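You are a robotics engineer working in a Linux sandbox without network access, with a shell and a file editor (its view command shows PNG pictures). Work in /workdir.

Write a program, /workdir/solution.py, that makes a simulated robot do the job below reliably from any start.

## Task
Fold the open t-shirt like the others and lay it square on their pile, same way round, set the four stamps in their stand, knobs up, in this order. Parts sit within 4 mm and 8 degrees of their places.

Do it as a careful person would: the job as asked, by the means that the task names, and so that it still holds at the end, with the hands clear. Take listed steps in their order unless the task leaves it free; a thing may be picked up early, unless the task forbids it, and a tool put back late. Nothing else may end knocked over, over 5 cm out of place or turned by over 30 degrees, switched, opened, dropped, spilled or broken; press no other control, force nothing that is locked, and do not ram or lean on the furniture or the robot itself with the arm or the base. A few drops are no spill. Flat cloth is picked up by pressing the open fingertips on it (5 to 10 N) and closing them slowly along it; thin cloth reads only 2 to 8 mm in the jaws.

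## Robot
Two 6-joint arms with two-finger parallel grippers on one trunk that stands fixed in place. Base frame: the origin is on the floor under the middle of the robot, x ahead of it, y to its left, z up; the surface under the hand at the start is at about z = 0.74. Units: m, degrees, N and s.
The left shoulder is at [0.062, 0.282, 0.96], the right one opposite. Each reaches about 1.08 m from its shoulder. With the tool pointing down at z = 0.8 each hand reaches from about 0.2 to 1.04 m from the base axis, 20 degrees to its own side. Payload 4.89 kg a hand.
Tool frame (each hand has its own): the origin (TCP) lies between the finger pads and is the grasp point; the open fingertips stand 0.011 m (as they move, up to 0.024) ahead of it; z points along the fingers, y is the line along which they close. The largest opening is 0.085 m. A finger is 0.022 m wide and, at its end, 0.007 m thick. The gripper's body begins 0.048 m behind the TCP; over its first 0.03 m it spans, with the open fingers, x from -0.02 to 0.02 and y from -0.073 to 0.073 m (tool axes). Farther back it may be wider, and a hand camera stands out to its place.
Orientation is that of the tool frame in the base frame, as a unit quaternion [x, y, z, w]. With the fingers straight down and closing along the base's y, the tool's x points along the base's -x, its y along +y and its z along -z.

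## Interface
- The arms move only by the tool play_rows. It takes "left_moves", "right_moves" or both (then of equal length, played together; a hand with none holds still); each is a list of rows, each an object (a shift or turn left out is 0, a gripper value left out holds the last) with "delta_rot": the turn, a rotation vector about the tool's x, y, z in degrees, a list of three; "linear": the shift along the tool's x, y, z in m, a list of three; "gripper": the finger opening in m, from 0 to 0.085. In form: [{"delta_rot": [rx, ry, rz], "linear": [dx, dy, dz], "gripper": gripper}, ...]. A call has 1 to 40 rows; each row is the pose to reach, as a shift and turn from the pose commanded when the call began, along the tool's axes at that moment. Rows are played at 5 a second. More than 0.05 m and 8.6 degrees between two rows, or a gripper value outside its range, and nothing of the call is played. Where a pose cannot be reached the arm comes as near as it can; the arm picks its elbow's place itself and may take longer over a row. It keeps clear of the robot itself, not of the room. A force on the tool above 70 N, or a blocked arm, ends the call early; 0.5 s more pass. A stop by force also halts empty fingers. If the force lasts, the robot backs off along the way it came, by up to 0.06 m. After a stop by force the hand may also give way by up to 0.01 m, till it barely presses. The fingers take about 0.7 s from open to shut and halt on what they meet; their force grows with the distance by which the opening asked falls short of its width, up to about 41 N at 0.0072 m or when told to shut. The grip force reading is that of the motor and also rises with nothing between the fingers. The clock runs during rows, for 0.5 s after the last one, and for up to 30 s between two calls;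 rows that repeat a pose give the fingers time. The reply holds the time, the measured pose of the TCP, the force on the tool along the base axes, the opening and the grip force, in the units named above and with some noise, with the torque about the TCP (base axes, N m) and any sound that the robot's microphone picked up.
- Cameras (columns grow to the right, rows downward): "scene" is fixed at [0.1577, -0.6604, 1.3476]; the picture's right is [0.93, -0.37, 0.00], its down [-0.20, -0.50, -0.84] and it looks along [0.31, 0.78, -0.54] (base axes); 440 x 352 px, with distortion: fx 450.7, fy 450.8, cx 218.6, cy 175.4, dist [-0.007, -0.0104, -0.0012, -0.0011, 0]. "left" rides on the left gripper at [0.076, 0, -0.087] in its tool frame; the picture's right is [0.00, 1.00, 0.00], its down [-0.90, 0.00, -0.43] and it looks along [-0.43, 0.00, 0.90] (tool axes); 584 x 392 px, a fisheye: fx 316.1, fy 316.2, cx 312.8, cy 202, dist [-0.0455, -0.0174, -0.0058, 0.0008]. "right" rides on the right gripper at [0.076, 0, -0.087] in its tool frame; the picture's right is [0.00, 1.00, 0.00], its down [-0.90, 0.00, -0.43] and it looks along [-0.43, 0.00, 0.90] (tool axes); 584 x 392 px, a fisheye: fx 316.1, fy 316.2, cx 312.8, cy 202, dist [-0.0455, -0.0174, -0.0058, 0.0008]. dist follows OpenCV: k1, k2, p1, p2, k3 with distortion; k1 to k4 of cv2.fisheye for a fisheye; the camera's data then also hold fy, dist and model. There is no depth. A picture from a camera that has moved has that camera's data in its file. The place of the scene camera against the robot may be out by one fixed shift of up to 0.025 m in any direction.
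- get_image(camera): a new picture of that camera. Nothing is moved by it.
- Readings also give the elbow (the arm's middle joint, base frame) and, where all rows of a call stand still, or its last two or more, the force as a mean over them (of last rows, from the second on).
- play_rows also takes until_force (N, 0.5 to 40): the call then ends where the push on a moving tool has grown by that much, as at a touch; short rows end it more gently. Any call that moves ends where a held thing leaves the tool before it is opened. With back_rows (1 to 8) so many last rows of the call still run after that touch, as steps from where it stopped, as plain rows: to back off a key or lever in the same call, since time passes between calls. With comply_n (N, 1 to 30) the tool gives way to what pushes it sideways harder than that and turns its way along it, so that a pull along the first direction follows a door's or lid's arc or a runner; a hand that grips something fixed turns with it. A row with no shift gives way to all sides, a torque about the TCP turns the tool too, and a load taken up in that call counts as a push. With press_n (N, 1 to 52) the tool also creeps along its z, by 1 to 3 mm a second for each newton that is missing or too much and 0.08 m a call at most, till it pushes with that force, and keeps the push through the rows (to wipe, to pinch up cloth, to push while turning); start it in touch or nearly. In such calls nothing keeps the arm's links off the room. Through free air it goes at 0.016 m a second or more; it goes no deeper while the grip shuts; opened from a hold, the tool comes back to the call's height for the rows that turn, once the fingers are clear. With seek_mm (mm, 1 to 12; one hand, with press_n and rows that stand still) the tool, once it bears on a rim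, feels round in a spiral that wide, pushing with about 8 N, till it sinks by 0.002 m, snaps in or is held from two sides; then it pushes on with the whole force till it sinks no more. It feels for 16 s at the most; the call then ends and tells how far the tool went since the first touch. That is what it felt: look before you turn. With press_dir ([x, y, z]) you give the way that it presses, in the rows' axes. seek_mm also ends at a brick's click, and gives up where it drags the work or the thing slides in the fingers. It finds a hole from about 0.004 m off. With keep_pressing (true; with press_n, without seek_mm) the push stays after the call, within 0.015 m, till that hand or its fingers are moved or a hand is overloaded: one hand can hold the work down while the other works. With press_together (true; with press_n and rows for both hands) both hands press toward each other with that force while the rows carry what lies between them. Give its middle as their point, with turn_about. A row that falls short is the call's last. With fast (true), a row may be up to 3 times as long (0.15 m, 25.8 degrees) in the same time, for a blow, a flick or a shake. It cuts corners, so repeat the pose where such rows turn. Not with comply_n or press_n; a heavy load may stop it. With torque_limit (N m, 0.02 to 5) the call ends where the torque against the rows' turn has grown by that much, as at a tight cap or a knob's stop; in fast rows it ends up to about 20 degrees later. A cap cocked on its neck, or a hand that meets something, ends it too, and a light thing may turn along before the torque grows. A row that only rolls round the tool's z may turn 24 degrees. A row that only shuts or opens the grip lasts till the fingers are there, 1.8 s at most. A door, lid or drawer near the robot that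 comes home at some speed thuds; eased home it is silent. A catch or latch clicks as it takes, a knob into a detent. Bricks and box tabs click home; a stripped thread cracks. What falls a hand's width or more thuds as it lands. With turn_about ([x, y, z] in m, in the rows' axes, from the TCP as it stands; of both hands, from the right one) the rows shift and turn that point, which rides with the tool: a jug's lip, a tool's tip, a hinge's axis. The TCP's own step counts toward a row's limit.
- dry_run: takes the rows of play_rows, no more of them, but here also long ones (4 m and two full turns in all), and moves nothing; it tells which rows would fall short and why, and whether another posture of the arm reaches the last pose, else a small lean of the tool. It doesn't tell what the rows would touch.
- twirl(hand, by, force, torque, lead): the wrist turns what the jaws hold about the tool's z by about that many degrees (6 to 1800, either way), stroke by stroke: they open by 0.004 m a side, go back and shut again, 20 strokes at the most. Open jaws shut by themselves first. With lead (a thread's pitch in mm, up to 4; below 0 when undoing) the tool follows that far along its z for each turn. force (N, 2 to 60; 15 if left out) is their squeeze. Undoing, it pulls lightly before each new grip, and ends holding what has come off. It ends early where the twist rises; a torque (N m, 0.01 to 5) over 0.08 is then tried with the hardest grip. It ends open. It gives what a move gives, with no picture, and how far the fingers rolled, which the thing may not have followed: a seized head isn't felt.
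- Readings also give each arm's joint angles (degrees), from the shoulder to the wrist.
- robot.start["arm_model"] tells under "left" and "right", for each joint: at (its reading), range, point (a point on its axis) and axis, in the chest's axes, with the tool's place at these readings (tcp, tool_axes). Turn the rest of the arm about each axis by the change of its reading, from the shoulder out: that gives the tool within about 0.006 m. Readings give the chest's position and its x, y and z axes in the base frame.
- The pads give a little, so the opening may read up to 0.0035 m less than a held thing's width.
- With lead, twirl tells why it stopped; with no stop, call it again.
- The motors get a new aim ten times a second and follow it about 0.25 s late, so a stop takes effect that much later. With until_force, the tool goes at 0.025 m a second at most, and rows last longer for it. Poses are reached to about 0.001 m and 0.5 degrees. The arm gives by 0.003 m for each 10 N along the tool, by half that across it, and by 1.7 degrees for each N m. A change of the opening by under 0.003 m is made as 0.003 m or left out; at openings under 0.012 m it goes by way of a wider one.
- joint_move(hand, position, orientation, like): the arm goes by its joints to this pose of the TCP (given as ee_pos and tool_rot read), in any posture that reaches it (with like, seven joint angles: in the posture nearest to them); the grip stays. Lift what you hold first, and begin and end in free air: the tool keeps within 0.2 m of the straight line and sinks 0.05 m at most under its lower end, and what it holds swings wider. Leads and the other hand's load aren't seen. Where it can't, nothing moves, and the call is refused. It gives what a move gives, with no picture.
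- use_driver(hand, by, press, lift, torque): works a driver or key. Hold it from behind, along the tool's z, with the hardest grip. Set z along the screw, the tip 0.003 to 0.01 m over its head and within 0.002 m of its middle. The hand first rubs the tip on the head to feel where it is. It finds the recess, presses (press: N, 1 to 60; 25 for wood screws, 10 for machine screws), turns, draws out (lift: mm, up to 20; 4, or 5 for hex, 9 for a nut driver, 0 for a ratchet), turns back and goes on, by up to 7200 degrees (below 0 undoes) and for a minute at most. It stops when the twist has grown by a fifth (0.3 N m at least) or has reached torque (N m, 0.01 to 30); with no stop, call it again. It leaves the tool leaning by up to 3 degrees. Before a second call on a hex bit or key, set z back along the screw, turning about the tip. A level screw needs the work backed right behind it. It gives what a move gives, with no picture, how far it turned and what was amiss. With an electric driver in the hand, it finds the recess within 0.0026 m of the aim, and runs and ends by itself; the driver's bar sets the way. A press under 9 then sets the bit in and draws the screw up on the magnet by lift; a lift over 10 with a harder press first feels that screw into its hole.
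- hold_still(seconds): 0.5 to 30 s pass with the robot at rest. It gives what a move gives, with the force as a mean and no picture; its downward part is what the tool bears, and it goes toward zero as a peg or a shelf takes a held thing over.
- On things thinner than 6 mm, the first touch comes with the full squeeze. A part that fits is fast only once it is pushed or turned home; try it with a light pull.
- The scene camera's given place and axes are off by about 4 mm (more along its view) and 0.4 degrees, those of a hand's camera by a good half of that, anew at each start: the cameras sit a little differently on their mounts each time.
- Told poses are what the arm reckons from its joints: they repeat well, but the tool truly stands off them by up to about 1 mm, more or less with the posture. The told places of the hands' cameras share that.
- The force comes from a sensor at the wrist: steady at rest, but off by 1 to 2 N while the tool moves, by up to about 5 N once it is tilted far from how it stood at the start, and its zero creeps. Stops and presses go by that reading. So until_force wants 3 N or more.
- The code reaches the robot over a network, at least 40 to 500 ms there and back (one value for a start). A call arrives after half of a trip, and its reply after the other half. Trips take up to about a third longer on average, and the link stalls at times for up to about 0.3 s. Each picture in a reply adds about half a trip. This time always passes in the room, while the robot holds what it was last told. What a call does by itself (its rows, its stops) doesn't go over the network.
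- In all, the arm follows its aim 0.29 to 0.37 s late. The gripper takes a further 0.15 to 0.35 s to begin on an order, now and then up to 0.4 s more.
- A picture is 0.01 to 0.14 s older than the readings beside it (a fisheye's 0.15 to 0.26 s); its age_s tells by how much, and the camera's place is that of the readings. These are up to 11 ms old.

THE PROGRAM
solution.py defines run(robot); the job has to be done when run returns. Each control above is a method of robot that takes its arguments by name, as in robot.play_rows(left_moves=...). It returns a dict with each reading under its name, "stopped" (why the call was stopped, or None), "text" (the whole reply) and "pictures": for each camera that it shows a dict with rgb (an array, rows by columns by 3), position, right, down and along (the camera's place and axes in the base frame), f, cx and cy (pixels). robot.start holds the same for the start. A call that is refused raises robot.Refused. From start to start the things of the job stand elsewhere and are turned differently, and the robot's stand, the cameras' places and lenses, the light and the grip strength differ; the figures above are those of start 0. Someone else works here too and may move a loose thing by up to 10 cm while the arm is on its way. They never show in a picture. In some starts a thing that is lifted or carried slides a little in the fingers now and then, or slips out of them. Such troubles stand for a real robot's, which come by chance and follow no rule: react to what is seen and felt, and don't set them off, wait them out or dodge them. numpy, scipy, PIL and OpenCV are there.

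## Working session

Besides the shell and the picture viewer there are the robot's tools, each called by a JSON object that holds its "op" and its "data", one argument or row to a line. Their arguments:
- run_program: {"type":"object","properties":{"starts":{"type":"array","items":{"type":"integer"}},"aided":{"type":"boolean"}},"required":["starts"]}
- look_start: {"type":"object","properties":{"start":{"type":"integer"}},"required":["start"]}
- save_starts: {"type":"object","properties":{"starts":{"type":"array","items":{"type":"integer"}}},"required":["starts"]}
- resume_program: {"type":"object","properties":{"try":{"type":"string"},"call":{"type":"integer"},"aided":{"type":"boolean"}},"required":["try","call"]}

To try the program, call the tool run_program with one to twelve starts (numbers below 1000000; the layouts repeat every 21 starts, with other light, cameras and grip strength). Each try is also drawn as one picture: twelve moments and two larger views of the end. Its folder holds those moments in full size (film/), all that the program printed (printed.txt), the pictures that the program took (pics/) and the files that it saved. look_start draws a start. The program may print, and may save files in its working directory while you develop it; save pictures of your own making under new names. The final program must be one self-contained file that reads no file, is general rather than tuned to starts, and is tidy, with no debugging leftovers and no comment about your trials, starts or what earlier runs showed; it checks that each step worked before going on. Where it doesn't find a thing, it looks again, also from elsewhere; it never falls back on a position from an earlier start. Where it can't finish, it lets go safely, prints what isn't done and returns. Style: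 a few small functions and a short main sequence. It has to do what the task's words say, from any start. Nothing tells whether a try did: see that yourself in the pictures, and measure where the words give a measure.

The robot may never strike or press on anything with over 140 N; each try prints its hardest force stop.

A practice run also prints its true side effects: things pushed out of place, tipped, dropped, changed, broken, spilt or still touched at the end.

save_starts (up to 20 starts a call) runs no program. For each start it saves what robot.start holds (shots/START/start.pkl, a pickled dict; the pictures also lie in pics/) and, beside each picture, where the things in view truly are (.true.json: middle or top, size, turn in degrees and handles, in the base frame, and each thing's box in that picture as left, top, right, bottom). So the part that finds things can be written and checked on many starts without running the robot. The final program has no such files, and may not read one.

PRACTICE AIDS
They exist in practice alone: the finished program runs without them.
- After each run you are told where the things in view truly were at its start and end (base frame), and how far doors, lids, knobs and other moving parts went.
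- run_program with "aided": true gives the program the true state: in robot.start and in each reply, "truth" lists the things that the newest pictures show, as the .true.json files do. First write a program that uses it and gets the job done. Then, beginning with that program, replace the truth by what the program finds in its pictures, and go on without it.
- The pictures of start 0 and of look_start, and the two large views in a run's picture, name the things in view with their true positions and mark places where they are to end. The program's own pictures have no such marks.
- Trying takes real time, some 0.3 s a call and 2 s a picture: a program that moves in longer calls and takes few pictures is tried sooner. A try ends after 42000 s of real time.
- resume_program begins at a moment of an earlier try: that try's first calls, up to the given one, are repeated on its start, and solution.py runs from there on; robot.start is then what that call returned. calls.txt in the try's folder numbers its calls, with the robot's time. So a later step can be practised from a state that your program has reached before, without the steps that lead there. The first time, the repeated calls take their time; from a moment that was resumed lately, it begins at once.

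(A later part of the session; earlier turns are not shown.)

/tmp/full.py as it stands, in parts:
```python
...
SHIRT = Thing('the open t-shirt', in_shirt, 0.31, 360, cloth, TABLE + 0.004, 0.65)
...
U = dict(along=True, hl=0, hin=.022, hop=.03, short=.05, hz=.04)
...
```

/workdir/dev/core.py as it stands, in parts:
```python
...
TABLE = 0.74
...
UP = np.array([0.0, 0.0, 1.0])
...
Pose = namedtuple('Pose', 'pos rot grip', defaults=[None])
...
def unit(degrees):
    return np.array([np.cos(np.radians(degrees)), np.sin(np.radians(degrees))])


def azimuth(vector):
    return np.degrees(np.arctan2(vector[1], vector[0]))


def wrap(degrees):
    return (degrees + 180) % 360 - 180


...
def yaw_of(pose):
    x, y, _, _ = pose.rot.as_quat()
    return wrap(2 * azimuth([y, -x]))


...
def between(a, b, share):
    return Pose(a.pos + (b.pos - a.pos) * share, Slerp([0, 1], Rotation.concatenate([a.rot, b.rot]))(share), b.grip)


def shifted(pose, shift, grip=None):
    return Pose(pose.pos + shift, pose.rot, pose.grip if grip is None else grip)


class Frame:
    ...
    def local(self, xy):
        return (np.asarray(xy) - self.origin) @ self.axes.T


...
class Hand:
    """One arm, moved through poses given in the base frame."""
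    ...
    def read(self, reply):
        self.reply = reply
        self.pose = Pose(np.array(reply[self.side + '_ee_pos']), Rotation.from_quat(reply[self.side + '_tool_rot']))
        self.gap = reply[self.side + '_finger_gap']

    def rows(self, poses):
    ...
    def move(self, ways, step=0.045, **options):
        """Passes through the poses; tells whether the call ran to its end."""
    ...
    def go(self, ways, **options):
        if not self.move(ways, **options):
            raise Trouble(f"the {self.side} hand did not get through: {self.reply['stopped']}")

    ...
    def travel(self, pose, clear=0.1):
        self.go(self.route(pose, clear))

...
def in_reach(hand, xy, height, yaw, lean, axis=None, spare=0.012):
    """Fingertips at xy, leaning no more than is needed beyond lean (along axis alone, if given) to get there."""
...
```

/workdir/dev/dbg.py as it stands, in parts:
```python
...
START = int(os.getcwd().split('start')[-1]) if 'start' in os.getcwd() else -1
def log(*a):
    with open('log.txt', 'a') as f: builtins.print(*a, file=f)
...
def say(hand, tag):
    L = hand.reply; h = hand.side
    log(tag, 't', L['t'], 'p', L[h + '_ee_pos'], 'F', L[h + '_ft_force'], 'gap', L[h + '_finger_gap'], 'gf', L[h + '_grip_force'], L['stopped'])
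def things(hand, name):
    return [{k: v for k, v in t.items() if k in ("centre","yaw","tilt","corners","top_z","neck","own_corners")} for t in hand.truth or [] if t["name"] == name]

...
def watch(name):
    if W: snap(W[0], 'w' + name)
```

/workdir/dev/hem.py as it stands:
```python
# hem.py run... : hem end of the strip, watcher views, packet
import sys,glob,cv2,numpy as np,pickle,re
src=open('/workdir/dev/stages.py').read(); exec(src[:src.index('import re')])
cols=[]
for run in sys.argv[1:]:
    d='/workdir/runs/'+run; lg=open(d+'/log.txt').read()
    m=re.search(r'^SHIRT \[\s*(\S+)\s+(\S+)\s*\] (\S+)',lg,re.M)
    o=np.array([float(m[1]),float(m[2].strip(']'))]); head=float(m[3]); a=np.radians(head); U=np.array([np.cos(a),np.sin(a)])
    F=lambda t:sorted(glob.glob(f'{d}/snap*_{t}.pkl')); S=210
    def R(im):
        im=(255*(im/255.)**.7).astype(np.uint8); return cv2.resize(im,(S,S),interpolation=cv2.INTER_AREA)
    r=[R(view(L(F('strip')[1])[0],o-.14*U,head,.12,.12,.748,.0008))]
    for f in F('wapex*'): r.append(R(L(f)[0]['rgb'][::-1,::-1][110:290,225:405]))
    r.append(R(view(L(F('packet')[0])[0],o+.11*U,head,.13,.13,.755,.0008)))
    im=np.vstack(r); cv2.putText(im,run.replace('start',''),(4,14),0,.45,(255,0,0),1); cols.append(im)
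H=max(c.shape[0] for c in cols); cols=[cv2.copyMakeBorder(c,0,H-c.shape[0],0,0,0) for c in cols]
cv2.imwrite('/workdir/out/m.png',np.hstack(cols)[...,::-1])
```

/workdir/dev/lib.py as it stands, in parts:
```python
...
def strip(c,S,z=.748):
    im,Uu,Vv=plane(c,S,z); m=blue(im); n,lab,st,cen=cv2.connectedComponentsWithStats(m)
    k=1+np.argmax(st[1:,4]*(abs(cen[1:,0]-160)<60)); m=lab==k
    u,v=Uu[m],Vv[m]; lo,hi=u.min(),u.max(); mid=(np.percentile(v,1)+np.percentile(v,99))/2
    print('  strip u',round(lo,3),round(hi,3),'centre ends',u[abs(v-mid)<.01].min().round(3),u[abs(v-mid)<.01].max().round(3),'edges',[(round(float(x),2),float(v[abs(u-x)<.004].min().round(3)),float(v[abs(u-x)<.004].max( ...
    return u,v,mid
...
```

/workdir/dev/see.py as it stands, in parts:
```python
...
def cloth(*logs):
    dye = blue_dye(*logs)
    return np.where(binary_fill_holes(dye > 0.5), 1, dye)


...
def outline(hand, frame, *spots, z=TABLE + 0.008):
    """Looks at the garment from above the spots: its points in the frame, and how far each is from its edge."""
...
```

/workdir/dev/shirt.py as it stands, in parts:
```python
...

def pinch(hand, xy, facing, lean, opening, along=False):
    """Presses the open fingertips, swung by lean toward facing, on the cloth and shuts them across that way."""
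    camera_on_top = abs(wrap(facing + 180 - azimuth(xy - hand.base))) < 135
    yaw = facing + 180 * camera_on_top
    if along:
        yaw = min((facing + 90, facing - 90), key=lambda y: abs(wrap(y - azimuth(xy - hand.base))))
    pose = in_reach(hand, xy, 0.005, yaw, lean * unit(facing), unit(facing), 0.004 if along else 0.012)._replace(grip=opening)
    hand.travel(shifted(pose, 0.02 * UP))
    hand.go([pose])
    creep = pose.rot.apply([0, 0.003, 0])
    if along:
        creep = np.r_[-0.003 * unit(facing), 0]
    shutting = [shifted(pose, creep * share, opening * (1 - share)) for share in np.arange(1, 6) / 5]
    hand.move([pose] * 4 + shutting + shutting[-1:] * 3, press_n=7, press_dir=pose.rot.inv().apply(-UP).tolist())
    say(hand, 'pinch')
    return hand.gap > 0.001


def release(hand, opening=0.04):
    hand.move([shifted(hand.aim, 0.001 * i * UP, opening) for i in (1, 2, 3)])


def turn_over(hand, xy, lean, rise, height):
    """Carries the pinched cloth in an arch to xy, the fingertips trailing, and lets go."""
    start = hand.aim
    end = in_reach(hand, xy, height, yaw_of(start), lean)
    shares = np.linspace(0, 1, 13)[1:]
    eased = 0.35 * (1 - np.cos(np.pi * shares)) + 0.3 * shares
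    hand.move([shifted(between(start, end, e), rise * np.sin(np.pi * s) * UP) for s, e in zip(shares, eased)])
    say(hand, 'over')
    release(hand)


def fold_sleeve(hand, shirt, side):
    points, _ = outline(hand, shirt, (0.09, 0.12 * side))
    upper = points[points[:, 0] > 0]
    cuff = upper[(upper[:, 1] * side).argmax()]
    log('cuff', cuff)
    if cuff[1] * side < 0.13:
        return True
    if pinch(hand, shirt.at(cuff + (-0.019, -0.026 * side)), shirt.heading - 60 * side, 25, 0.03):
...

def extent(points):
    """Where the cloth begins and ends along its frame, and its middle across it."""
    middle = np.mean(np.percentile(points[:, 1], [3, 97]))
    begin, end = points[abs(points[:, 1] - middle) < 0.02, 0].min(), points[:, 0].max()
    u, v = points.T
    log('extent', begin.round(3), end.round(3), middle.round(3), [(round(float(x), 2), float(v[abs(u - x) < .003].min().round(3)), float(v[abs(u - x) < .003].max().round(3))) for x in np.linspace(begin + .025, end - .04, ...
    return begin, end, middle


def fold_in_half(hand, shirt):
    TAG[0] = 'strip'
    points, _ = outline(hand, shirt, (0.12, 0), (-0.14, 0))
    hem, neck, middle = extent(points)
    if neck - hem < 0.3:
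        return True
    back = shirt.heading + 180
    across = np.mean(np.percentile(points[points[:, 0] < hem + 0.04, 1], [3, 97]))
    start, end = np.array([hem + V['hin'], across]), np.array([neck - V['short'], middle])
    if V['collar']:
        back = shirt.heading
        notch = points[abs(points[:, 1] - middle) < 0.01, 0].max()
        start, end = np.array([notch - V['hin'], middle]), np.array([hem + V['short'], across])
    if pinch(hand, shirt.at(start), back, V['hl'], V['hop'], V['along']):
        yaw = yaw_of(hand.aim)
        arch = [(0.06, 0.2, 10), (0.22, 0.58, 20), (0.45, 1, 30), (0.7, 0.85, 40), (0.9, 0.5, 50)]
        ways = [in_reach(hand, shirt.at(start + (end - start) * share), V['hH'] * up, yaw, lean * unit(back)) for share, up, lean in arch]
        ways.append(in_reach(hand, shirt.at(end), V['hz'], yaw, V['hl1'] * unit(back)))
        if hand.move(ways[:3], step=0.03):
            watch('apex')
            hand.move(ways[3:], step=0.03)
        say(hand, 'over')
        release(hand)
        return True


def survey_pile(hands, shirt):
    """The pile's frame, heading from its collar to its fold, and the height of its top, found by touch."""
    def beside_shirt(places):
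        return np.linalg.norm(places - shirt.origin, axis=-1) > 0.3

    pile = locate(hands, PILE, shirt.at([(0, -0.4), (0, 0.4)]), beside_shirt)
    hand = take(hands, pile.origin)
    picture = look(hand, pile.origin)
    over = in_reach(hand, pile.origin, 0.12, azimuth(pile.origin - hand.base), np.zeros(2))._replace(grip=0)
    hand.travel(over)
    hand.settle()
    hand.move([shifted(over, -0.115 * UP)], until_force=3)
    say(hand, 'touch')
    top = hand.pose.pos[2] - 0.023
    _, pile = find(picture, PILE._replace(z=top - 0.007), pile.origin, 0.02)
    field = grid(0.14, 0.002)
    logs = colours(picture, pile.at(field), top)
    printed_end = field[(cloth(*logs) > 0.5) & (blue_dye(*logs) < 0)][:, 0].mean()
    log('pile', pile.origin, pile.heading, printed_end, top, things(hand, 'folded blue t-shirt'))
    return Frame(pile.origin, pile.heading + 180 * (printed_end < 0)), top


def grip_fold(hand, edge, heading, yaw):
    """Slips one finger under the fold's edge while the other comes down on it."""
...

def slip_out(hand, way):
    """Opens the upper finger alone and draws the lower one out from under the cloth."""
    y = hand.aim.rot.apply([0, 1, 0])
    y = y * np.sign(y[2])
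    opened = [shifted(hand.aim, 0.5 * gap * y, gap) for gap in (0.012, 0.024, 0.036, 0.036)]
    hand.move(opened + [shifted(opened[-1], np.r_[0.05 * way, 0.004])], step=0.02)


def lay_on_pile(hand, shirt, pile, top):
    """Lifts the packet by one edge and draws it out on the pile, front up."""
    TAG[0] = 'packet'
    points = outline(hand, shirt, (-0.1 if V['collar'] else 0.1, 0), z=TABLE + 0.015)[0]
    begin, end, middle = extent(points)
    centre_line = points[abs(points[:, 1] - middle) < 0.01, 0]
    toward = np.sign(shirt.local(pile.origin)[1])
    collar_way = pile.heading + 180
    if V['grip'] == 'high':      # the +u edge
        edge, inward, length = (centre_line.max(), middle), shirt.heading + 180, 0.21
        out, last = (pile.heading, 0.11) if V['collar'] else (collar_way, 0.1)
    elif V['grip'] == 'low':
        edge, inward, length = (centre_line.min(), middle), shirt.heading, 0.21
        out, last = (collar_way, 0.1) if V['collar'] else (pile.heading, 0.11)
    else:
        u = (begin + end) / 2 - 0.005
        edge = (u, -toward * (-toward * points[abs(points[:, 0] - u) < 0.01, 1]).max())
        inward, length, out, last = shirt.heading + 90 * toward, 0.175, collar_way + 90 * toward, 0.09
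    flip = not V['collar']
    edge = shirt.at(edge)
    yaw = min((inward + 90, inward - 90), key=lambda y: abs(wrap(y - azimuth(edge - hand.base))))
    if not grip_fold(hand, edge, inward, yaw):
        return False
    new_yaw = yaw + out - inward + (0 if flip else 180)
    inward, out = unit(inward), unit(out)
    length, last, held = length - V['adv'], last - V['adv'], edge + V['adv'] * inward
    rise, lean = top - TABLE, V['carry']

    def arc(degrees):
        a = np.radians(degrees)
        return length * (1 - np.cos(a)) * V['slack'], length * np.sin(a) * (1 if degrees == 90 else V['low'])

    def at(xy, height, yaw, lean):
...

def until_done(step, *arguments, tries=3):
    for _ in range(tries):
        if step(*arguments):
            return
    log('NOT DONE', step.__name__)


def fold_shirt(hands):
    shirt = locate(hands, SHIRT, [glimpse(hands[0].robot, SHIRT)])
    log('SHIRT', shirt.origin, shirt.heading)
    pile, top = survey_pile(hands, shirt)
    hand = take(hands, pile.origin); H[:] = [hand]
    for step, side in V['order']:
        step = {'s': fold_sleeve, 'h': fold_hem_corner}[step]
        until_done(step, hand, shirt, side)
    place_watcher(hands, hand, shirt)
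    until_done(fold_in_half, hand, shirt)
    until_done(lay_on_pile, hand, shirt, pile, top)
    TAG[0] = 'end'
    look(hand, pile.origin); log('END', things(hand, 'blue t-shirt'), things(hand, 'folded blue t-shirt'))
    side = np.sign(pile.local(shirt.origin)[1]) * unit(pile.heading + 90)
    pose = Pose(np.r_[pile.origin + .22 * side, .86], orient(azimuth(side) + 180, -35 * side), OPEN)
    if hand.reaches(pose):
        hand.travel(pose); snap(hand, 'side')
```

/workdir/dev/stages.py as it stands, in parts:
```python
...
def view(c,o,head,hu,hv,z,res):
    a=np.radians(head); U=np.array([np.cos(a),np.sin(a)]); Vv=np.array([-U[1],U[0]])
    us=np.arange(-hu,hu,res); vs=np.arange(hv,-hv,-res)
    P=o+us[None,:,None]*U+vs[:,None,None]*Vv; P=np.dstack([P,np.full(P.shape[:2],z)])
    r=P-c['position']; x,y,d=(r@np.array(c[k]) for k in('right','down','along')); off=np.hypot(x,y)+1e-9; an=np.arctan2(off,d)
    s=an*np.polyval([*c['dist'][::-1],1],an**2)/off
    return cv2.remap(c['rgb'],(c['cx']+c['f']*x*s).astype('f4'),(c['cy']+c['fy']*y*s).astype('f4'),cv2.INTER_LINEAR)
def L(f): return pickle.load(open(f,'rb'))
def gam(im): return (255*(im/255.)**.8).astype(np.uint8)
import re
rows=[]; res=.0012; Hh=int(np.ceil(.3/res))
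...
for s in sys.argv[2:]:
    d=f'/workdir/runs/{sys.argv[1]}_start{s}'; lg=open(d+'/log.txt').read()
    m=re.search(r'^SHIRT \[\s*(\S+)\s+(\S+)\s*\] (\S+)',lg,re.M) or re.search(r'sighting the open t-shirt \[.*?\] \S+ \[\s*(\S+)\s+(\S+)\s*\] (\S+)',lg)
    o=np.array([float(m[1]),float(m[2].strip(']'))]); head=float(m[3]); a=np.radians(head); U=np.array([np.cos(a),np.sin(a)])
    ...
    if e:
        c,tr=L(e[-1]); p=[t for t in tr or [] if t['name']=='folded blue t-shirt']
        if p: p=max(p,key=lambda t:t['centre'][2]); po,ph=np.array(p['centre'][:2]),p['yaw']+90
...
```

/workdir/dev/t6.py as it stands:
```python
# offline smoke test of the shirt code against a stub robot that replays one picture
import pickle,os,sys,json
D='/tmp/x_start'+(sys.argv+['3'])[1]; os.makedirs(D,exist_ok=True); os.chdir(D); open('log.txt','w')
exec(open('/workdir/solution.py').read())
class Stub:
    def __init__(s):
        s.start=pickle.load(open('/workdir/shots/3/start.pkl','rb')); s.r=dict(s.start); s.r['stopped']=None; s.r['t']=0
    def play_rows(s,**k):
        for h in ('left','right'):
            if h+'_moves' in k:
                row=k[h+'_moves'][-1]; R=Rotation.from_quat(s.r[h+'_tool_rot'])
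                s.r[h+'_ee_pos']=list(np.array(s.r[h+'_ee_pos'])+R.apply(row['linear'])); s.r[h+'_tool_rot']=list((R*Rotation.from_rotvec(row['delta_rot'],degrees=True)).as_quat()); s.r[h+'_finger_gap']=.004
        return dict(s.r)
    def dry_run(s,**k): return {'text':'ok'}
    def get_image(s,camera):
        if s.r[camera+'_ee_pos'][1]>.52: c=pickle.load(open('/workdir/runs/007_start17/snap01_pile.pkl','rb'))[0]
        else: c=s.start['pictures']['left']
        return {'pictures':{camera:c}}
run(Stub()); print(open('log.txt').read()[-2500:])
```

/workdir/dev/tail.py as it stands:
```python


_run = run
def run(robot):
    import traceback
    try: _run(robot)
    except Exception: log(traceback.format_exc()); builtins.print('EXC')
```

```bash
cd /workdir; python3 dev/hem.py 018_start0 019_start0; python3 -c "
import cv2,numpy as np
im=cv2.imread('out/m.png'); S=210
cv2.imwrite('out/m.png',np.vstack([np.hstack([im[k*S:(k+1)*S,c*S:(c+1)*S] for k in range(im.shape[0]//S)]) for c in range(2)]))"; ls -l --time-style=full-iso runs/019_start0/*.pkl | awk '{print $7,$9}'
```

```text
04:10:42.218924110 runs/019_start0/snap01_strip.pkl
04:10:47.540105063 runs/019_start0/snap02_strip.pkl
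04:13:18.234790204 runs/019_start0/snap03_wapex.pkl
04:14:43.280987117 runs/019_start0/snap04_wapex.pkl
04:16:25.361565050 runs/019_start0/snap05_packet.pkl
```

View /workdir/out/m.png

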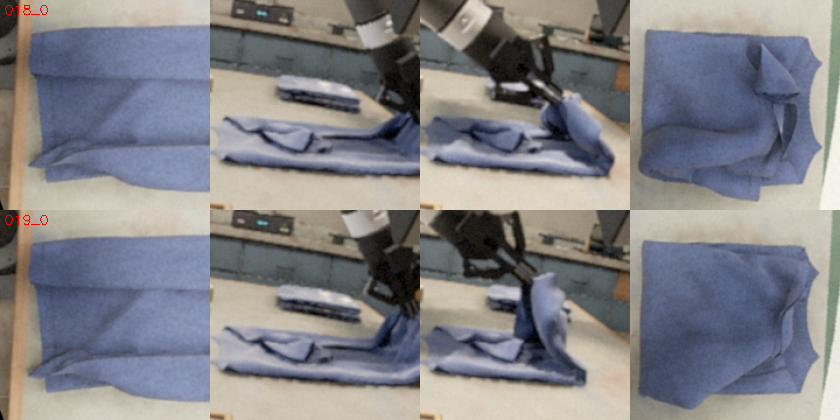

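```bash
cd /workdir; cat > dev/corners.py <<'E'
# corners.py run... : the views before each hem corner pinch (pinch marked) and after
import sys,glob,cv2,numpy as np,pickle,re
src=open('/workdir/dev/stages.py').read(); exec(src[:src.index('import re')])
cols=[]
for run in sys.argv[1:]:
    d='/workdir/runs/'+run; lg=open(d+'/log.txt').read()
    m=re.search(r'^SHIRT \[\s*(\S+)\s+(\S+)\s*\] (\S+)',lg,re.M)
    o=np.array([float(m[1]),float(m[2].strip(']'))]); head=float(m[3]); a=np.radians(head); U=np.array([np.cos(a),np.sin(a)])
    ev=[l for l in lg.split('\n') if l.startswith(('cuff','hem out','corner'))]; n=sum(not l.startswith('corner') for l in ev)
    fs=sorted(glob.glob(f'{d}/snap*_look.pkl'))[-n:]; k=-1; r=[]; res=.0016
    for i,l in enumerate(ev):
        if l.startswith('corner'):
            c=np.array(l[l.index('[')+1:l.index(']')].split(),float); cam,tr=L(fs[k])
            im=(255*(view(cam,o-.09*U,head,.17,.21,.748,res)/255.)**.7).astype(np.uint8)
            px=lambda c:(int((c[0]+.26)/res),int((.21-c[1])/res)); cv2.circle(im,px(c),3,(255,0,0),-1)
            for t in tr or []:
                if t['name']=='blue t-shirt':
                    for q in t['own_corners'][:2]: q=np.array(q[:2])-o; cv2.circle(im,px((q@U,q@[-U[1],U[0]])),3,(0,255,0),1)
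            r.append(im)
        else: k+=1
    r.append((255*(view(L(sorted(glob.glob(f'{d}/snap*_strip.pkl'))[1])[0],o-.09*U,head,.17,.12,.748,res)/255.)**.7).astype(np.uint8))
    im=np.vstack(r); cv2.putText(im,run.replace('start',''),(4,14),0,.45,(255,0,0),1); cols.append(im)
H=max(c.shape[0] for c in cols); cols=[cv2.copyMakeBorder(c,0,H-c.shape[0],0,0,0) for c in cols]
cv2.imwrite('/workdir/out/m.png',np.hstack(cols)[...,::-1])
E
python3 dev/corners.py 017_start{3,9,1,14,17,5,0,11,2}; for s in 3 9 1 14 17 5 0 11 2; do echo "$s $(grep -E '^(pinch|  reach)' runs/017_start$s/log.txt | sed -E 's/pinch.* gap (\S+) .*/\1/; s/  reach \[.*\] -?[0-9]+ (.*)/R\1/' | head -9 | tr '\n' ' ' | tr -s ' ' | sed -E 's/\.[0-9]{3,4}( |\])/\1/g;' | cut -c1-10)"; done >/dev/null;  grep -E '^(pinch|  reach|corner)' runs/017_start{5,0,2}/log.txt | cut -c10-130 | head -50
```

```text
start5/log.txt:pinch t 43.3 p [0.6781, -0.0425, 0.7687] F [-2.5, 0.0, 5.2] gap 0.0029 gf 34.3 None
start5/log.txt:corner [-0.154  0.144]
start5/log.txt:  reach [0.9163 0.0628] 318 [-11.1472  10.037 ] [ 3.7157 -3.3457]
start5/log.txt:pinch t 72.4 p [0.9187, 0.0653, 0.767] F [0.7, -0.7, 8.2] gap 0.0011 gf 32.9 None
start5/log.txt:pinch t 99.2 p [0.6508, 0.4273, 0.7687] F [1.9, -0.8, 7.1] gap 0.0032 gf 33.4 None
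start5/log.txt:corner [-0.164 -0.13 ]
start5/log.txt:pinch t 126.0 p [0.9146, 0.3432, 0.7683] F [2.1, -0.4, 6.8] gap 0.0029 gf 33.7 None
start5/log.txt:  reach [0.9524 0.2539] 48 [-2.3551 44.9383] [12.3916 42.1936]
start5/log.txt:pinch t 163.9 p [0.9393, 0.2064, 0.7665] F [1.7, 1.0, 6.8] gap 0.0036 gf 33.7 None
start5/log.txt:  reach [0.7827 0.6109] 346 [-14.0067 -58.3422] [-12.8395 -53.4803]
start5/log.txt:  reach [0.7897 0.6401] 346 [-14.0067 -58.3422] [-11.6723 -48.6185]
start0/log.txt:pinch t 37.7 p [0.5676, -0.0101, 0.7684] F [1.9, -0.2, 7.4] gap 0.0028 gf 40.7 None
start0/log.txt:corner [-0.166  0.124]
start0/log.txt:pinch t 63.3 p [0.3194, -0.1367, 0.7682] F [-0.4, -0.8, 6.5] gap 0.0032 gf 40.6 None
start0/log.txt:  reach [ 0.2944 -0.2195] 138 [-2.3551 44.9383] [-9.955 38.439]
start0/log.txt:pinch t 86.2 p [0.5987, -0.4831, 0.7685] F [-1.9, 1.3, 8.0] gap 0.0028 gf 40.5 None
start0/log.txt:corner [-0.162 -0.156]
start0/log.txt:  reach [ 0.3429 -0.4183] 228 [10.037  11.1472] [0. 0.]
start0/log.txt:pinch t 116.6 p [0.3466, -0.4209, 0.7666] F [-0.1, 0.1, 5.2] gap 0.0035 gf 11.3 None
start0/log.txt:pinch t 151.4 p [0.3066, -0.2626, 0.7666] F [0.2, -0.9, 6.8] gap 0.0049 gf 5.7 None
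start2/log.txt:pinch t 37.2 p [0.675, -0.0946, 0.7683] F [-2.6, -0.4, 6.7] gap 0.0026 gf 37.4 None
start2/log.txt:corner [-0.152  0.146]
start2/log.txt:  reach [0.9149 0.0112] 318 [-11.1472  10.037 ] [ 7.4314 -6.6913]
start2/log.txt:pinch t 59.2 p [0.9137, 0.0158, 0.767] F [-0.3, -0.9, 7.0] gap 0.0003 gf 37.8 None
start2/log.txt:corner [-0.134  0.112]
start2/log.txt:  reach [0.8952 0.0442] 318 [-11.1472  10.037 ] [0. 0.]
start2/log.txt:pinch t 76.7 p [0.897, 0.0457, 0.7676] F [-2.3, 0.1, 7.5] gap 0.0036 gf 5.6 None
start2/log.txt:pinch t 99.5 p [0.64, 0.3725, 0.7679] F [1.4, 0.3, 5.8] gap 0.0023 gf 38.0 None
start2/log.txt:corner [-0.152 -0.17 ]
start2/log.txt:pinch t 127.2 p [0.902, 0.3314, 0.7676] F [0.4, -0.5, 7.2] gap 0.004 gf 5.7 None
start2/log.txt:  reach [0.9529 0.2044] 48 [-2.3551 44.9383] [13.4034 18.9484]
start2/log.txt:pinch t 158.5 p [0.5813, 0.1392, 0.7656] F [-2.0, 0.6, 6.6] gap 0.002 gf 37.9 None
start2/log.txt:  reach [0.838  0.1635] -87 [-39.9452  -2.0934] [-5.7267 -5.7431]
start2/log.txt:  reach [0.9123 0.1706] -87 [-49.9315  -2.6168] [-5.7705 -6.9246]
start2/log.txt:  reach [0.9494 0.1742] -87 [-49.9315  -2.6168] [ 3.9503 -9.2999]
start2/log.txt:  reach [0.6874 0.5397] 440 [-58.9953  10.9341] [-54.079  10.023]
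start2/log.txt:  reach [0.7526 0.5276] 440 [-58.9953  10.9341] [-39.3302   7.2894]
start2/log.txt:  reach [0.7955 0.5197] 440 [-58.9953  10.9341] [-29.4976   5.4671]
start2/log.txt:  reach [0.8089 0.5172] 440 [-58.9953  10.9341] [-29.4976   5.4671]
```

View /workdir/out/m.png

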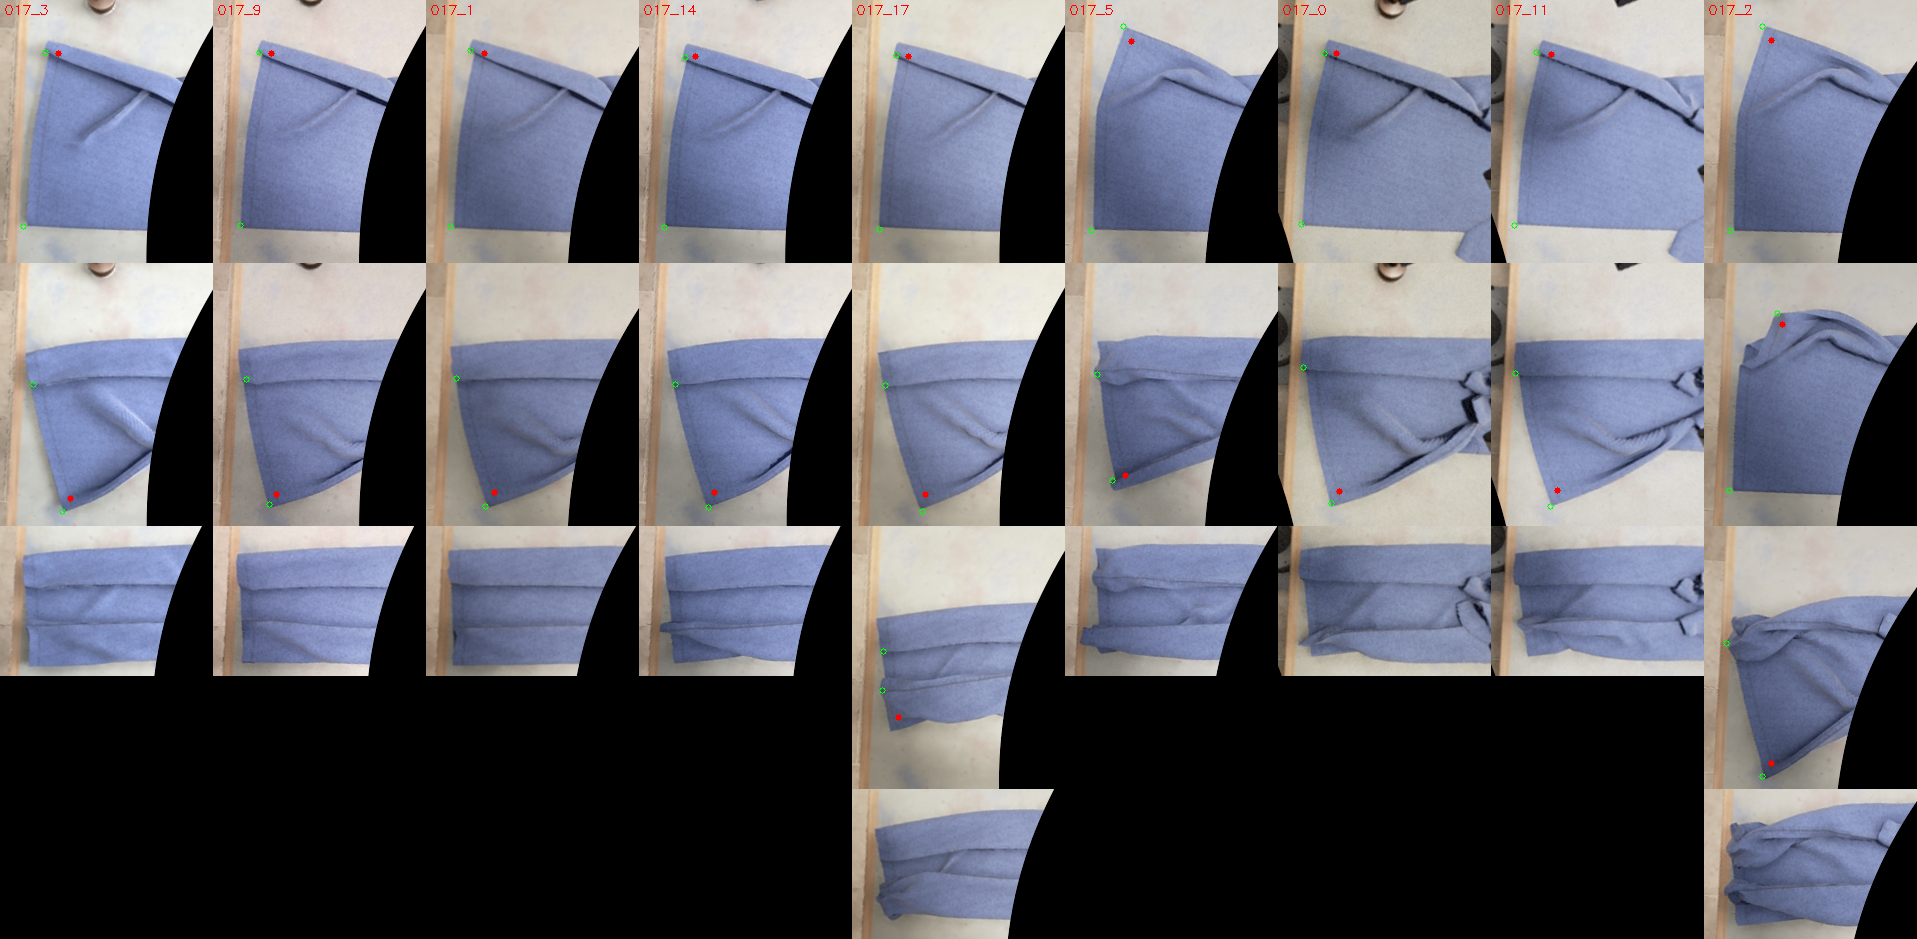

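```bash
cd /workdir; for b in 012 013 014 015; do f=$(ls -d runs/${b}_start* 2>/dev/null | head -1); echo "== $b $(ls -d runs/${b}_start* | sed 's/.*start//' | tr '\n' ' ')"; sed -n '/^SH = \|^V = /,/^def run/p' $f/solution.py | cut -c1-260 | head -9; done; grep -E "reach|^pinch" runs/017_start6/log.txt | tail -4 | cut -c1-120; for s in 3 14 17 9 11 1 0 5 6; do echo -n "$s: "; grep -E "^(pinch|over)" runs/017_start$s/log.txt | sed -E 's/^(.).* gap 0.00(..).* gf ([0-9]+).*/\1\2(\3)/' | tr '\n' ' '; echo; done
```

```text
== 012 0 1 14 17 18 19 2 3 4 5 8 9 
SH = [('s', 1), ('h', 1), ('s', -1), ('h', -1)]
HS = [('h', 1), ('s', 1), ('h', -1), ('s', -1)]
V = dict(order=SH, du=.015, back=.02, H=.1, cd=.017, cf=45, cl=15, cu=.02, cv=.025, cH=.05,
         hin=.012, hl=10, hop=.04, short=.085, hl1=50, hH=.14, tilt=30, gop=.045, adv=.015, end=.105, ret=0, ez=.022)
V.update({3: {}, 9: dict(order=[('s', 1), ('s', -1), ('h', 1), ('h', -1)], ret=.012),
          14: dict(order=HS, cu=.05, cv=.03), 17: dict(du=.035, back=.008),
          19: dict(cf=0, cl=0, hop=.06, ret=.02), 1: dict(cf=70, cl=20, ret=.012, gop=.06, tilt=20),
          4: {}, 0: {}, 8: dict(order=HS, cu=.035, cv=.03, ret=.012), 18: {},
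          2: dict(du=.05, back=.012, H=.12, hop=.03), 5: dict(cv=.01, cu=.01, hop=.05, tilt=40)}[START])
== 013 18 
== 014 0 1 11 14 17 18 2 3 4 5 8 9 
SH = [('s', 1), ('h', 1), ('s', -1), ('h', -1)]
SS = [('s', 1), ('s', -1), ('h', 1), ('h', -1)]
V = dict(order=SH, du=.015, back=.035, H=.1, cd=.017, cf=45, cl=15, cu=.02, cv=.04, cH=.05,
         hin=.012, hl=10, hop=.04, short=.085, hl1=50, hH=.14, tilt=30, gop=.045, adv=.015, end=.105, ret=0, ez=.022, u0=-.135)
V.update({3: {}, 9: dict(hH=.07, ret=.012), 14: dict(hH=.07, short=.11, hl1=60), 17: dict(hH=.2, short=.06, ret=.02),
          1: dict(back=.045, cv=.05, hH=.1, gop=.06, tilt=20, ret=.012), 5: dict(order=SS, hop=.06, u0=-.115),
          2: dict(cu=.035, cd=.02, hop=.025, hH=.1, ret=.012, u0=-.15), 4: dict(cf=10, cl=5),
          0: {}, 8: dict(hH=.07, ret=.012), 11: dict(hl=-25, hH=.1, ret=.02), 18: dict(hH=.1, ret=.012)}[START])
def run(robot):
== 015 18 4 
  reach [0.9524 0.1554] 48 [-2.3551 44.9383] [13.2036 18.205 ]
  reach [0.9504 0.1157] 273 [0. 0.] [4.9931 0.2617]
pinch t 145.9 p [0.947, 0.1158, 0.7668] F [0.6, 0.2, 7.0] gap 0.0019 gf 14.5 None
  reach [0.8037 0.0875] 273 [-39.9452  -2.0934] [-19.9726  -1.0467]
3: p32(34) o32(34) p32(34) o32(34) p29(35) o29(35) p49(6) o43(4) p36(34) o32(34) 
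14: p27(32) o27(31) p35(5) o35(4) p24(31) o19(31) p35(7) o35(6) p51(3) o35(32) 
17: p32(27) o28(26) p28(26) o28(26) p32(26) o28(26) p23(26) o21(26) p21(26) o21(26) p64(4) o37(26) 
9: p27(29) o27(29) pinch t 62.4 p [0.9329, 0.1383, 0.7688] F [-0.8, -1.3, 6.4] gap 0.004 gf 8.0 None o36(7) p44(3) o27(30) pinch t 115.9 p [0.9094, 0.4266, 0.7689] F [1.1, -1.9, 6.4] gap 0.004 gf 3.8 None o23(30) p48(6) o44(4) 
11: p31(20) o31(20) p68(1) o24(20) p31(19) o31(19) p31(20) o31(20) p41(19) o37(18) 
1: p43(5) o41(3) p35(13) o35(12) p27(36) o27(36) p43(5) o41(3) p51(4) o32(37) 
0: p28(40) o24(40) p32(40) o28(40) p28(40) o24(41) p35(11) o35(10) p49(5) o32(40) 
5: p29(34) o29(33) p11(32) o11(32) p32(33) o29(33) p29(33) o29(33) p36(33) o36(33) 
6: p28(29) o28(29) p31(30) o28(30) p28(30) o28(31) p28(30) o28(30) p19(14) o19(14) 
```

```bash
cd /workdir; sed -i "s/m=re.search(r'^SHIRT \\\\\[\\\\s\*(\\\\S+)\\\\s+(\\\\S+)\\\\s\*\\\\\] (\\\\S+)',lg,re.M)$/& or re.search(r'sighting the open t-shirt \\\\[.*?\\\\] \\\\S+ \\\\[\\\\s*(\\\\S+)\\\\s+(\\\\S+)\\\\s*\\\\] (\\\\S+)',lg)/" dev/corners.py; python3 dev/corners.py 012_start9 014_start5 012_start19 014_start4 012_start1 012_start17 012_start2 012_start3 016_start4
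```

```text
Traceback (most recent call last):
  File "/workdir/dev/corners.py", line 21, in <module>
    r.append((255*(view(L(sorted(glob.glob(f'{d}/snap*_strip.pkl'))[1])[0],o-.09*U,head,.17,.12,.748,res)/255.)**.7).astype(np.uint8))
                          ~~~~~~~~~~~~~~~~~~~~~~~~~~~~~~~~~~~~~~~~~^^^
IndexError: list index out of range
```

View /workdir/out/m.png

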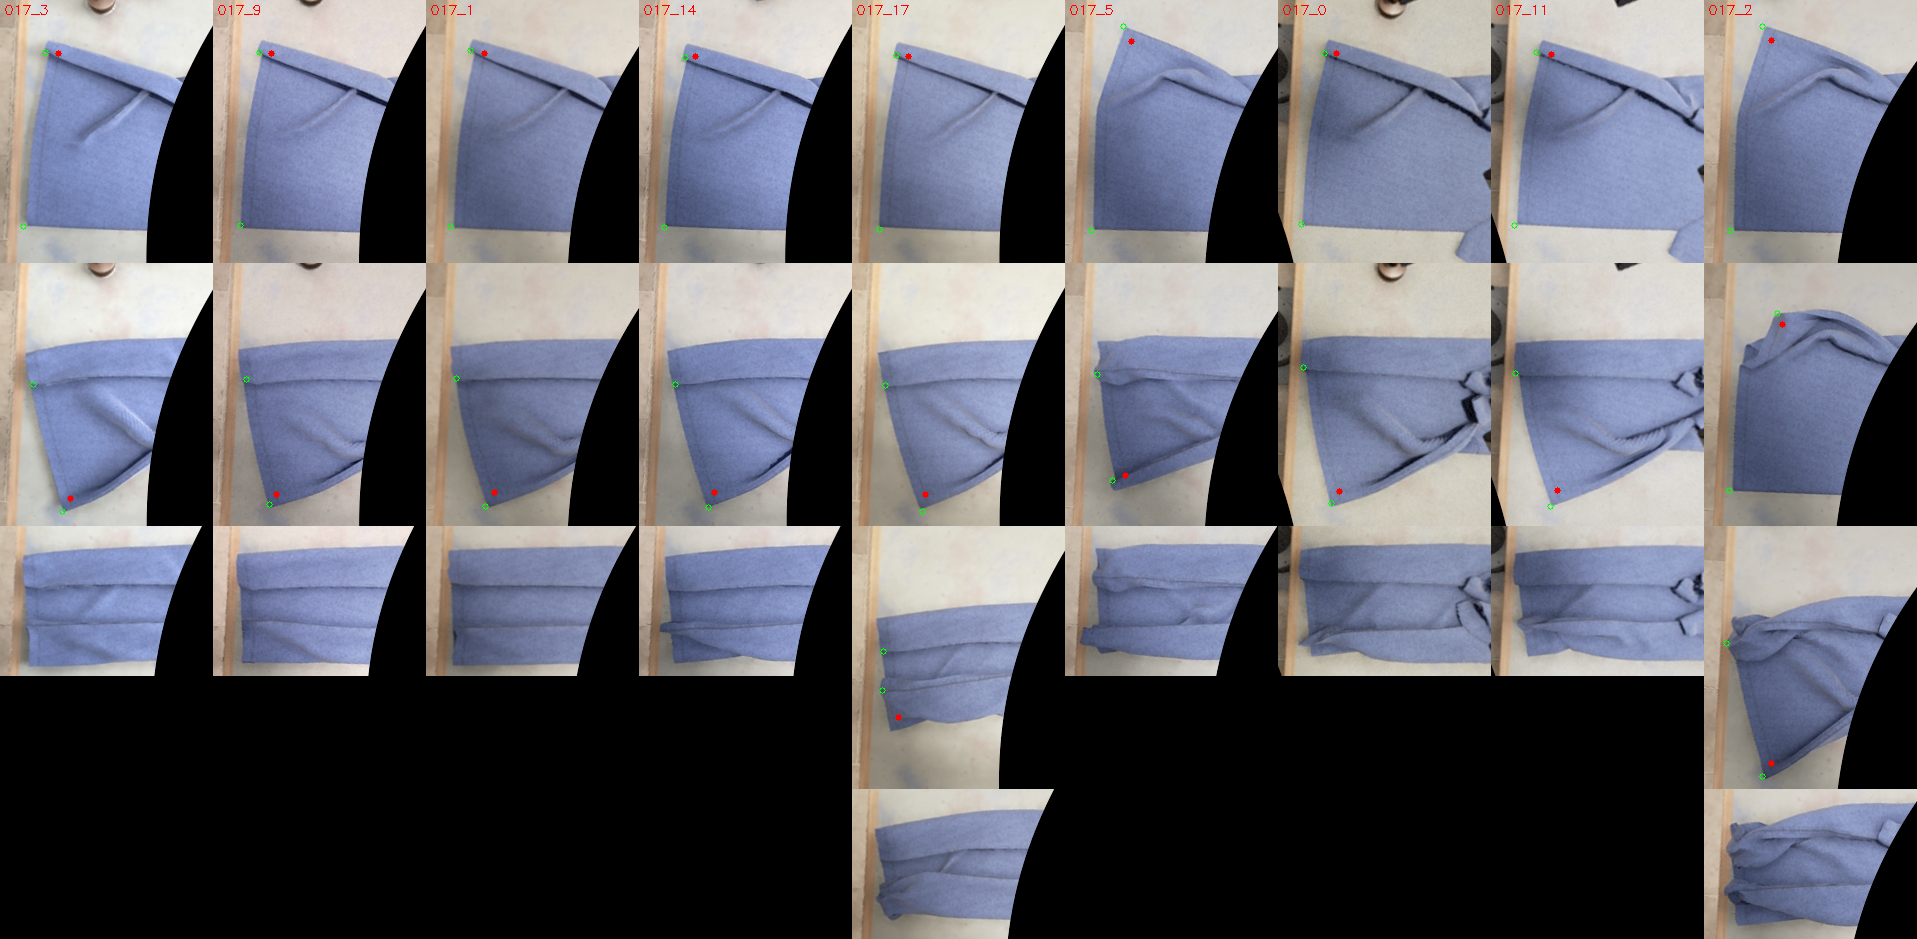

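```bash
cd /workdir; cp dev/shirt.py dev/shirt_017.py; python3 - <<'E'
s=open('dev/shirt.py').read()
def swap(a,b,new):
    global s
    s=s[:s.index(a)]+new+s[s.index(b):]
swap("def pinch","def extent",'''def pinch(hand, xy, facing, lean, opening, along=False):
    """Presses the open fingertips, swung by lean toward facing, on the cloth and shuts them across that way."""
    camera_on_top = abs(wrap(facing + 180 - azimuth(xy - hand.base))) < 135
    yaw = facing + 180 * camera_on_top
    if along:
        yaw, lean = min((facing + 90, facing - 90), key=lambda y: abs(wrap(y - azimuth(xy - hand.base)))), 0
    pose = in_reach(hand, xy, 0.005, yaw, lean * unit(facing), unit(yaw), 0.004 if along else 0.012)._replace(grip=opening)
    hand.travel(shifted(pose, 0.02 * UP))
    hand.go([pose])
    creep = pose.rot.apply([0, 0.003, 0])
    if along:
        creep = np.r_[-0.003 * unit(facing), 0]
    shutting = [shifted(pose, creep * share, opening * (1 - share) * (share < 0.8)) for share in (0.17, 0.34, 0.51, 0.68, 1)]
    hand.move([pose] * 4 + shutting + shutting[-1:] * 3, press_n=7, press_dir=pose.rot.inv().apply(-UP).tolist())
    say(hand, 'pinch')
    if hand.reply[hand.side + '_grip_force'] < 12:
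        hand.move([shifted(hand.aim, 0, 0)]); say(hand, 'again')
    if hand.gap < 0.0018:
        hand.move([shifted(hand.aim, 0.004 * UP, opening)] * 2)
    return 0.0018 < hand.gap < 0.015


def release(hand, opening=0.03):
    """Opens the upper finger more than the lower one and draws both back out of the cloth."""
    _, y, z = hand.aim.rot.as_matrix().T
    opened = shifted(hand.aim, 0.5 * opening * y * y[2], opening)
    hand.move([opened] * 3 + [shifted(opened, -0.035 * z)], step=0.02)


def turn_over(hand, xy, lean, rise, height):
    """Carries the pinched cloth in an arch to xy, the fingertips trailing, and lets go."""
    start = hand.aim
    end = in_reach(hand, xy, height, yaw_of(start), lean)
    shares = np.linspace(0, 1, 13)[1:]
    eased = 0.35 * (1 - np.cos(np.pi * shares)) + 0.3 * shares
    hand.move([shifted(between(start, end, e), rise * np.sin(np.pi * s) * UP) for s, e in zip(shares, eased)])
    say(hand, 'over')
    release(hand)


def fold_sleeve(hand, shirt, side):
    points, _ = outline(hand, shirt, (0.09, 0.12 * side))
    upper = points[points[:, 0] > 0]
    cuff = upper[(upper[:, 1] * side).argmax()]
    log('cuff', cuff)
    if cuff[1] * side < 0.13:
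        return True
    inset = (-0.015, -0.032 * side) if V['sa'] else (-0.019, -0.026 * side)
    if pinch(hand, shirt.at(cuff + inset), shirt.heading - 60 * side, 25, 0.03, V['sa']):
        turn_over(hand, shirt.at((V['su'], V['sv'] * side)), V['sl'] * unit(shirt.heading + 90 * side), V['H'], V['sz'])


def fold_hem_corner(hand, shirt, side):
    points, depth = outline(hand, shirt, (-0.15, 0))
    hem = points[:, 0] < -0.1
    log('hem out', (points[hem, 1] * side).max())
    if (points[hem, 1] * side).max() < 0.122:
        return True
    inner = points[hem & (depth > V['cd'])]
    corner = inner[(inner @ (-0.8, side)).argmax()]
    log('corner', corner)
    along = corner[1] * side > V['cflat']
    facing = shirt.heading - (V['cfa'] if along else 45) * side
    if pinch(hand, shirt.at(corner), facing, 15, 0.026, along):
        turn_over(hand, shirt.at((V['cu'] - 0.22, (V['cva'] if along else V['cv']) * side)), (55 if along else 45) * unit(shirt.heading + 90 * side), V['cH'], 0.025 if along else 0.03)


''')
swap("def fold_in_half","def survey_pile",'''def fold_in_half(hand, shirt):
    TAG[0] = 'strip'
    points, _ = outline(hand, shirt, (0.12, 0), (-0.14, 0))
    hem, neck, middle = extent(points)
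    back = shirt.heading + 180
    across = np.mean(np.percentile(points[points[:, 0] < hem + 0.04, 1], [3, 97]))
    start, end = np.array([hem + V['hin'], across]), np.array([neck - V['short'], middle])
    if pinch(hand, shirt.at(start), back, 0, V['hop'], True):
        yaw = yaw_of(hand.aim)
        ways = [in_reach(hand, shirt.at(start + (end - start) * share), up, yaw, lean * unit(back)) for share, up, lean in V['arch']]
        if V['fast']:
            hand.read(hand.robot.play_rows(**hand.rows(ways + ways[-1:]), fast=True)); hand.aim = hand.pose; watch('apex')
        elif hand.move(ways[:3], step=0.03):
            watch('apex')
            hand.move(ways[3:], step=0.03)
        say(hand, 'over')
        release(hand)
        return True


''')
swap("def slip_out","def until_done",'''def slip_out(hand, way):
    """Opens the upper finger alone and draws the lower one out from under the cloth."""
    y = hand.aim.rot.apply([0, 1, 0])
    y = y * np.sign(y[2])
    opened = [shifted(hand.aim, 0.5 * gap * y, gap) for gap in (0.012, 0.024, 0.036, 0.036)]
    hand.move(opened + [shifted(opened[-1], np.r_[0.05 * way, 0.004])], step=0.02)


def lay_on_pile(hand, shirt, pile, top):
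    """Takes the packet by its far side, turns it over like a page and draws it on to the pile."""
    TAG[0] = 'packet'
    points = outline(hand, shirt, (0.1, 0), z=TABLE + 0.015)[0]
    begin, end, middle = extent(points)
    toward = np.sign(shirt.local(pile.origin)[1])
    u = (begin + end) / 2 + V['gu']
    edge = shirt.at((u, -toward * (-toward * points[abs(points[:, 0] - u) < 0.01, 1]).max()))
    inward, out = shirt.heading + 90 * toward, pile.heading + 180 + 90 * toward
    yaw = min((inward + 90, inward - 90), key=lambda y: abs(wrap(y - azimuth(edge - hand.base))))
    if not grip_fold(hand, edge, inward, yaw):
        return False
    new_yaw = yaw + out - inward
    inward, out = unit(inward), unit(out)
    width, hinge, lean = 0.175 - V['adv'], edge + 0.175 * inward, V['carry']

    def at(xy, height, yaw, lean):
        return in_reach(hand, xy, height, yaw, lean, unit(yaw + 90))
    ways = [at(hinge - width * unit(a)[0] * inward, 0.01 + V['low'] * width * unit(a)[1], yaw, np.interp(a, (0, 90, 145), (V['tilt'], 0, -lean)) * inward)
            for a in (20, 45, 70, 90, 110, 130)]
    hand.move(ways[:4], step=0.025); watch('roll')
    hand.move(ways[4:], step=0.025)
    rise, line = top - TABLE, pile.at((-V['gu'], 0))
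    draw = [(-0.14, V['hang'] - rise), (-0.04, V['hang2'] - rise), (V['last'] - 0.025, 0.055), (V['last'], V['ez'])]
    ways = [at(line + s * out, rise + up, new_yaw, -lean * out) for s, up in draw]
    hand.move(ways[:2], step=0.03); say(hand, 'hang'); watch('up')
    hand.move(ways[2:], step=0.025)
    say(hand, 'laid')
    slip_out(hand, out)
    return True


''')
s=s.replace("""    pose = Pose(np.r_[pile.origin + .22 * side""","""    side = side if V['look'] else -unit(pile.heading)
    pose = Pose(np.r_[pile.origin + .22 * side""")
open('dev/shirt.py','w').write(s)
E
cat > dev/v2.py <<'E'


SH = [('s', 1), ('h', 1), ('s', -1), ('h', -1)]
SS = [('s', 1), ('s', -1), ('h', 1), ('h', -1)]
MID = [(.06, .04, 15), (.22, .09, 40), (.45, .125, 55), (.7, .125, 60), (.9, .08, 60), (1, .04, 55)]
MID2 = [(.06, .045, 15), (.24, .11, 40), (.48, .16, 55), (.73, .145, 60), (.92, .085, 60), (1, .04, 55)]
HIGH = [(.08, .06, 5), (.3, .16, 25), (.52, .21, 45), (.75, .18, 60), (.93, .1, 60), (1, .04, 55)]
FAST = [(.15, .09, 15), (.45, .16, 32), (.76, .13, 48), (1, .05, 55)]
V = dict(order=SH, sa=False, su=.113, sv=0, sl=50, sz=.05, H=.1, cd=.017, cflat=.138, cfa=90, cu=.02, cv=.04, cva=.035, cH=.05,
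         hin=.022, hop=.03, short=.04, arch=MID, fast=False, tilt=40, gop=.07, adv=.04, ez=.012, gu=.015, low=1, carry=60, hang=.11, hang2=.11, last=.068, look=0)
S1 = dict(sa=True, sv=-.02, sz=.025, sl=55)
S2 = dict(sv=-.02, sz=.025, sl=60)
V.update({3: dict(S1, cflat=0), 9: dict(S1, su=.095, gu=.03, arch=MID2), 14: dict(S2, gu=0, hang2=.14, arch=MID2), 17: dict(cfa=55, gu=.03, arch=HIGH),
          0: dict(gu=.03, hang2=.14), 11: dict(S1, cflat=0, cfa=65, arch=MID2, adv=.05, gop=.085, tilt=45, last=.06),
          8: dict(S2, order=SS, arch=HIGH, hang=.085, hang2=.085), 1: dict(cflat=0, arch=FAST, fast=True, low=.8),
          5: dict(S1, sv=-.035, H=.11, adv=.025, gop=.055, last=.08), 2: dict(arch=MID2, gu=.04), 6: dict(S1, order=SS, gu=.02, hang2=.13),
          18: dict(S2, cfa=70, arch=FAST, fast=True, gu=.02, carry=70)}[START])
def run(robot):
    hands = [Hand(robot, 'left'), Hand(robot, 'right')]
    fold_shirt(hands)
E
dev/mk.sh core.py see.py shirt.py dbg.py v2.py tail.py; for s in 3 1; do python3 dev/t6.py $s | tail -5 | cut -c1-200; done
```

```text
fold grip t 0 p [np.float64(0.730439680157681), np.float64(0.16510502210069594), np.float64(0.7635540642784556)] F [0.0, 0.0, 0.0] gap 0.004 gf 0.1 None
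hang t 0 p [np.float64(0.7542152888875179), np.float64(0.6800079364114728), np.float64(0.8684282032302754)] F [0.0, 0.0, 0.0] gap 0.004 gf 0.1 None
laid t 0 p [np.float64(0.8602310246998657), np.float64(0.659400564910806), np.float64(0.7754282032302753)] F [0.0, 0.0, 0.0] gap 0.004 gf 0.1 None
END [] []

fold grip t 0 p [np.float64(0.730439680157681), np.float64(0.16510502210069591), np.float64(0.7635540642784556)] F [0.0, 0.0, 0.0] gap 0.004 gf 0.1 None
hang t 0 p [np.float64(0.7542152888875179), np.float64(0.6800079364114728), np.float64(0.8684282032302754)] F [0.0, 0.0, 0.0] gap 0.004 gf 0.1 None
laid t 0 p [np.float64(0.8602310246998657), np.float64(0.659400564910806), np.float64(0.7754282032302754)] F [0.0, 0.0, 0.0] gap 0.004 gf 0.1 None
END [] []
```

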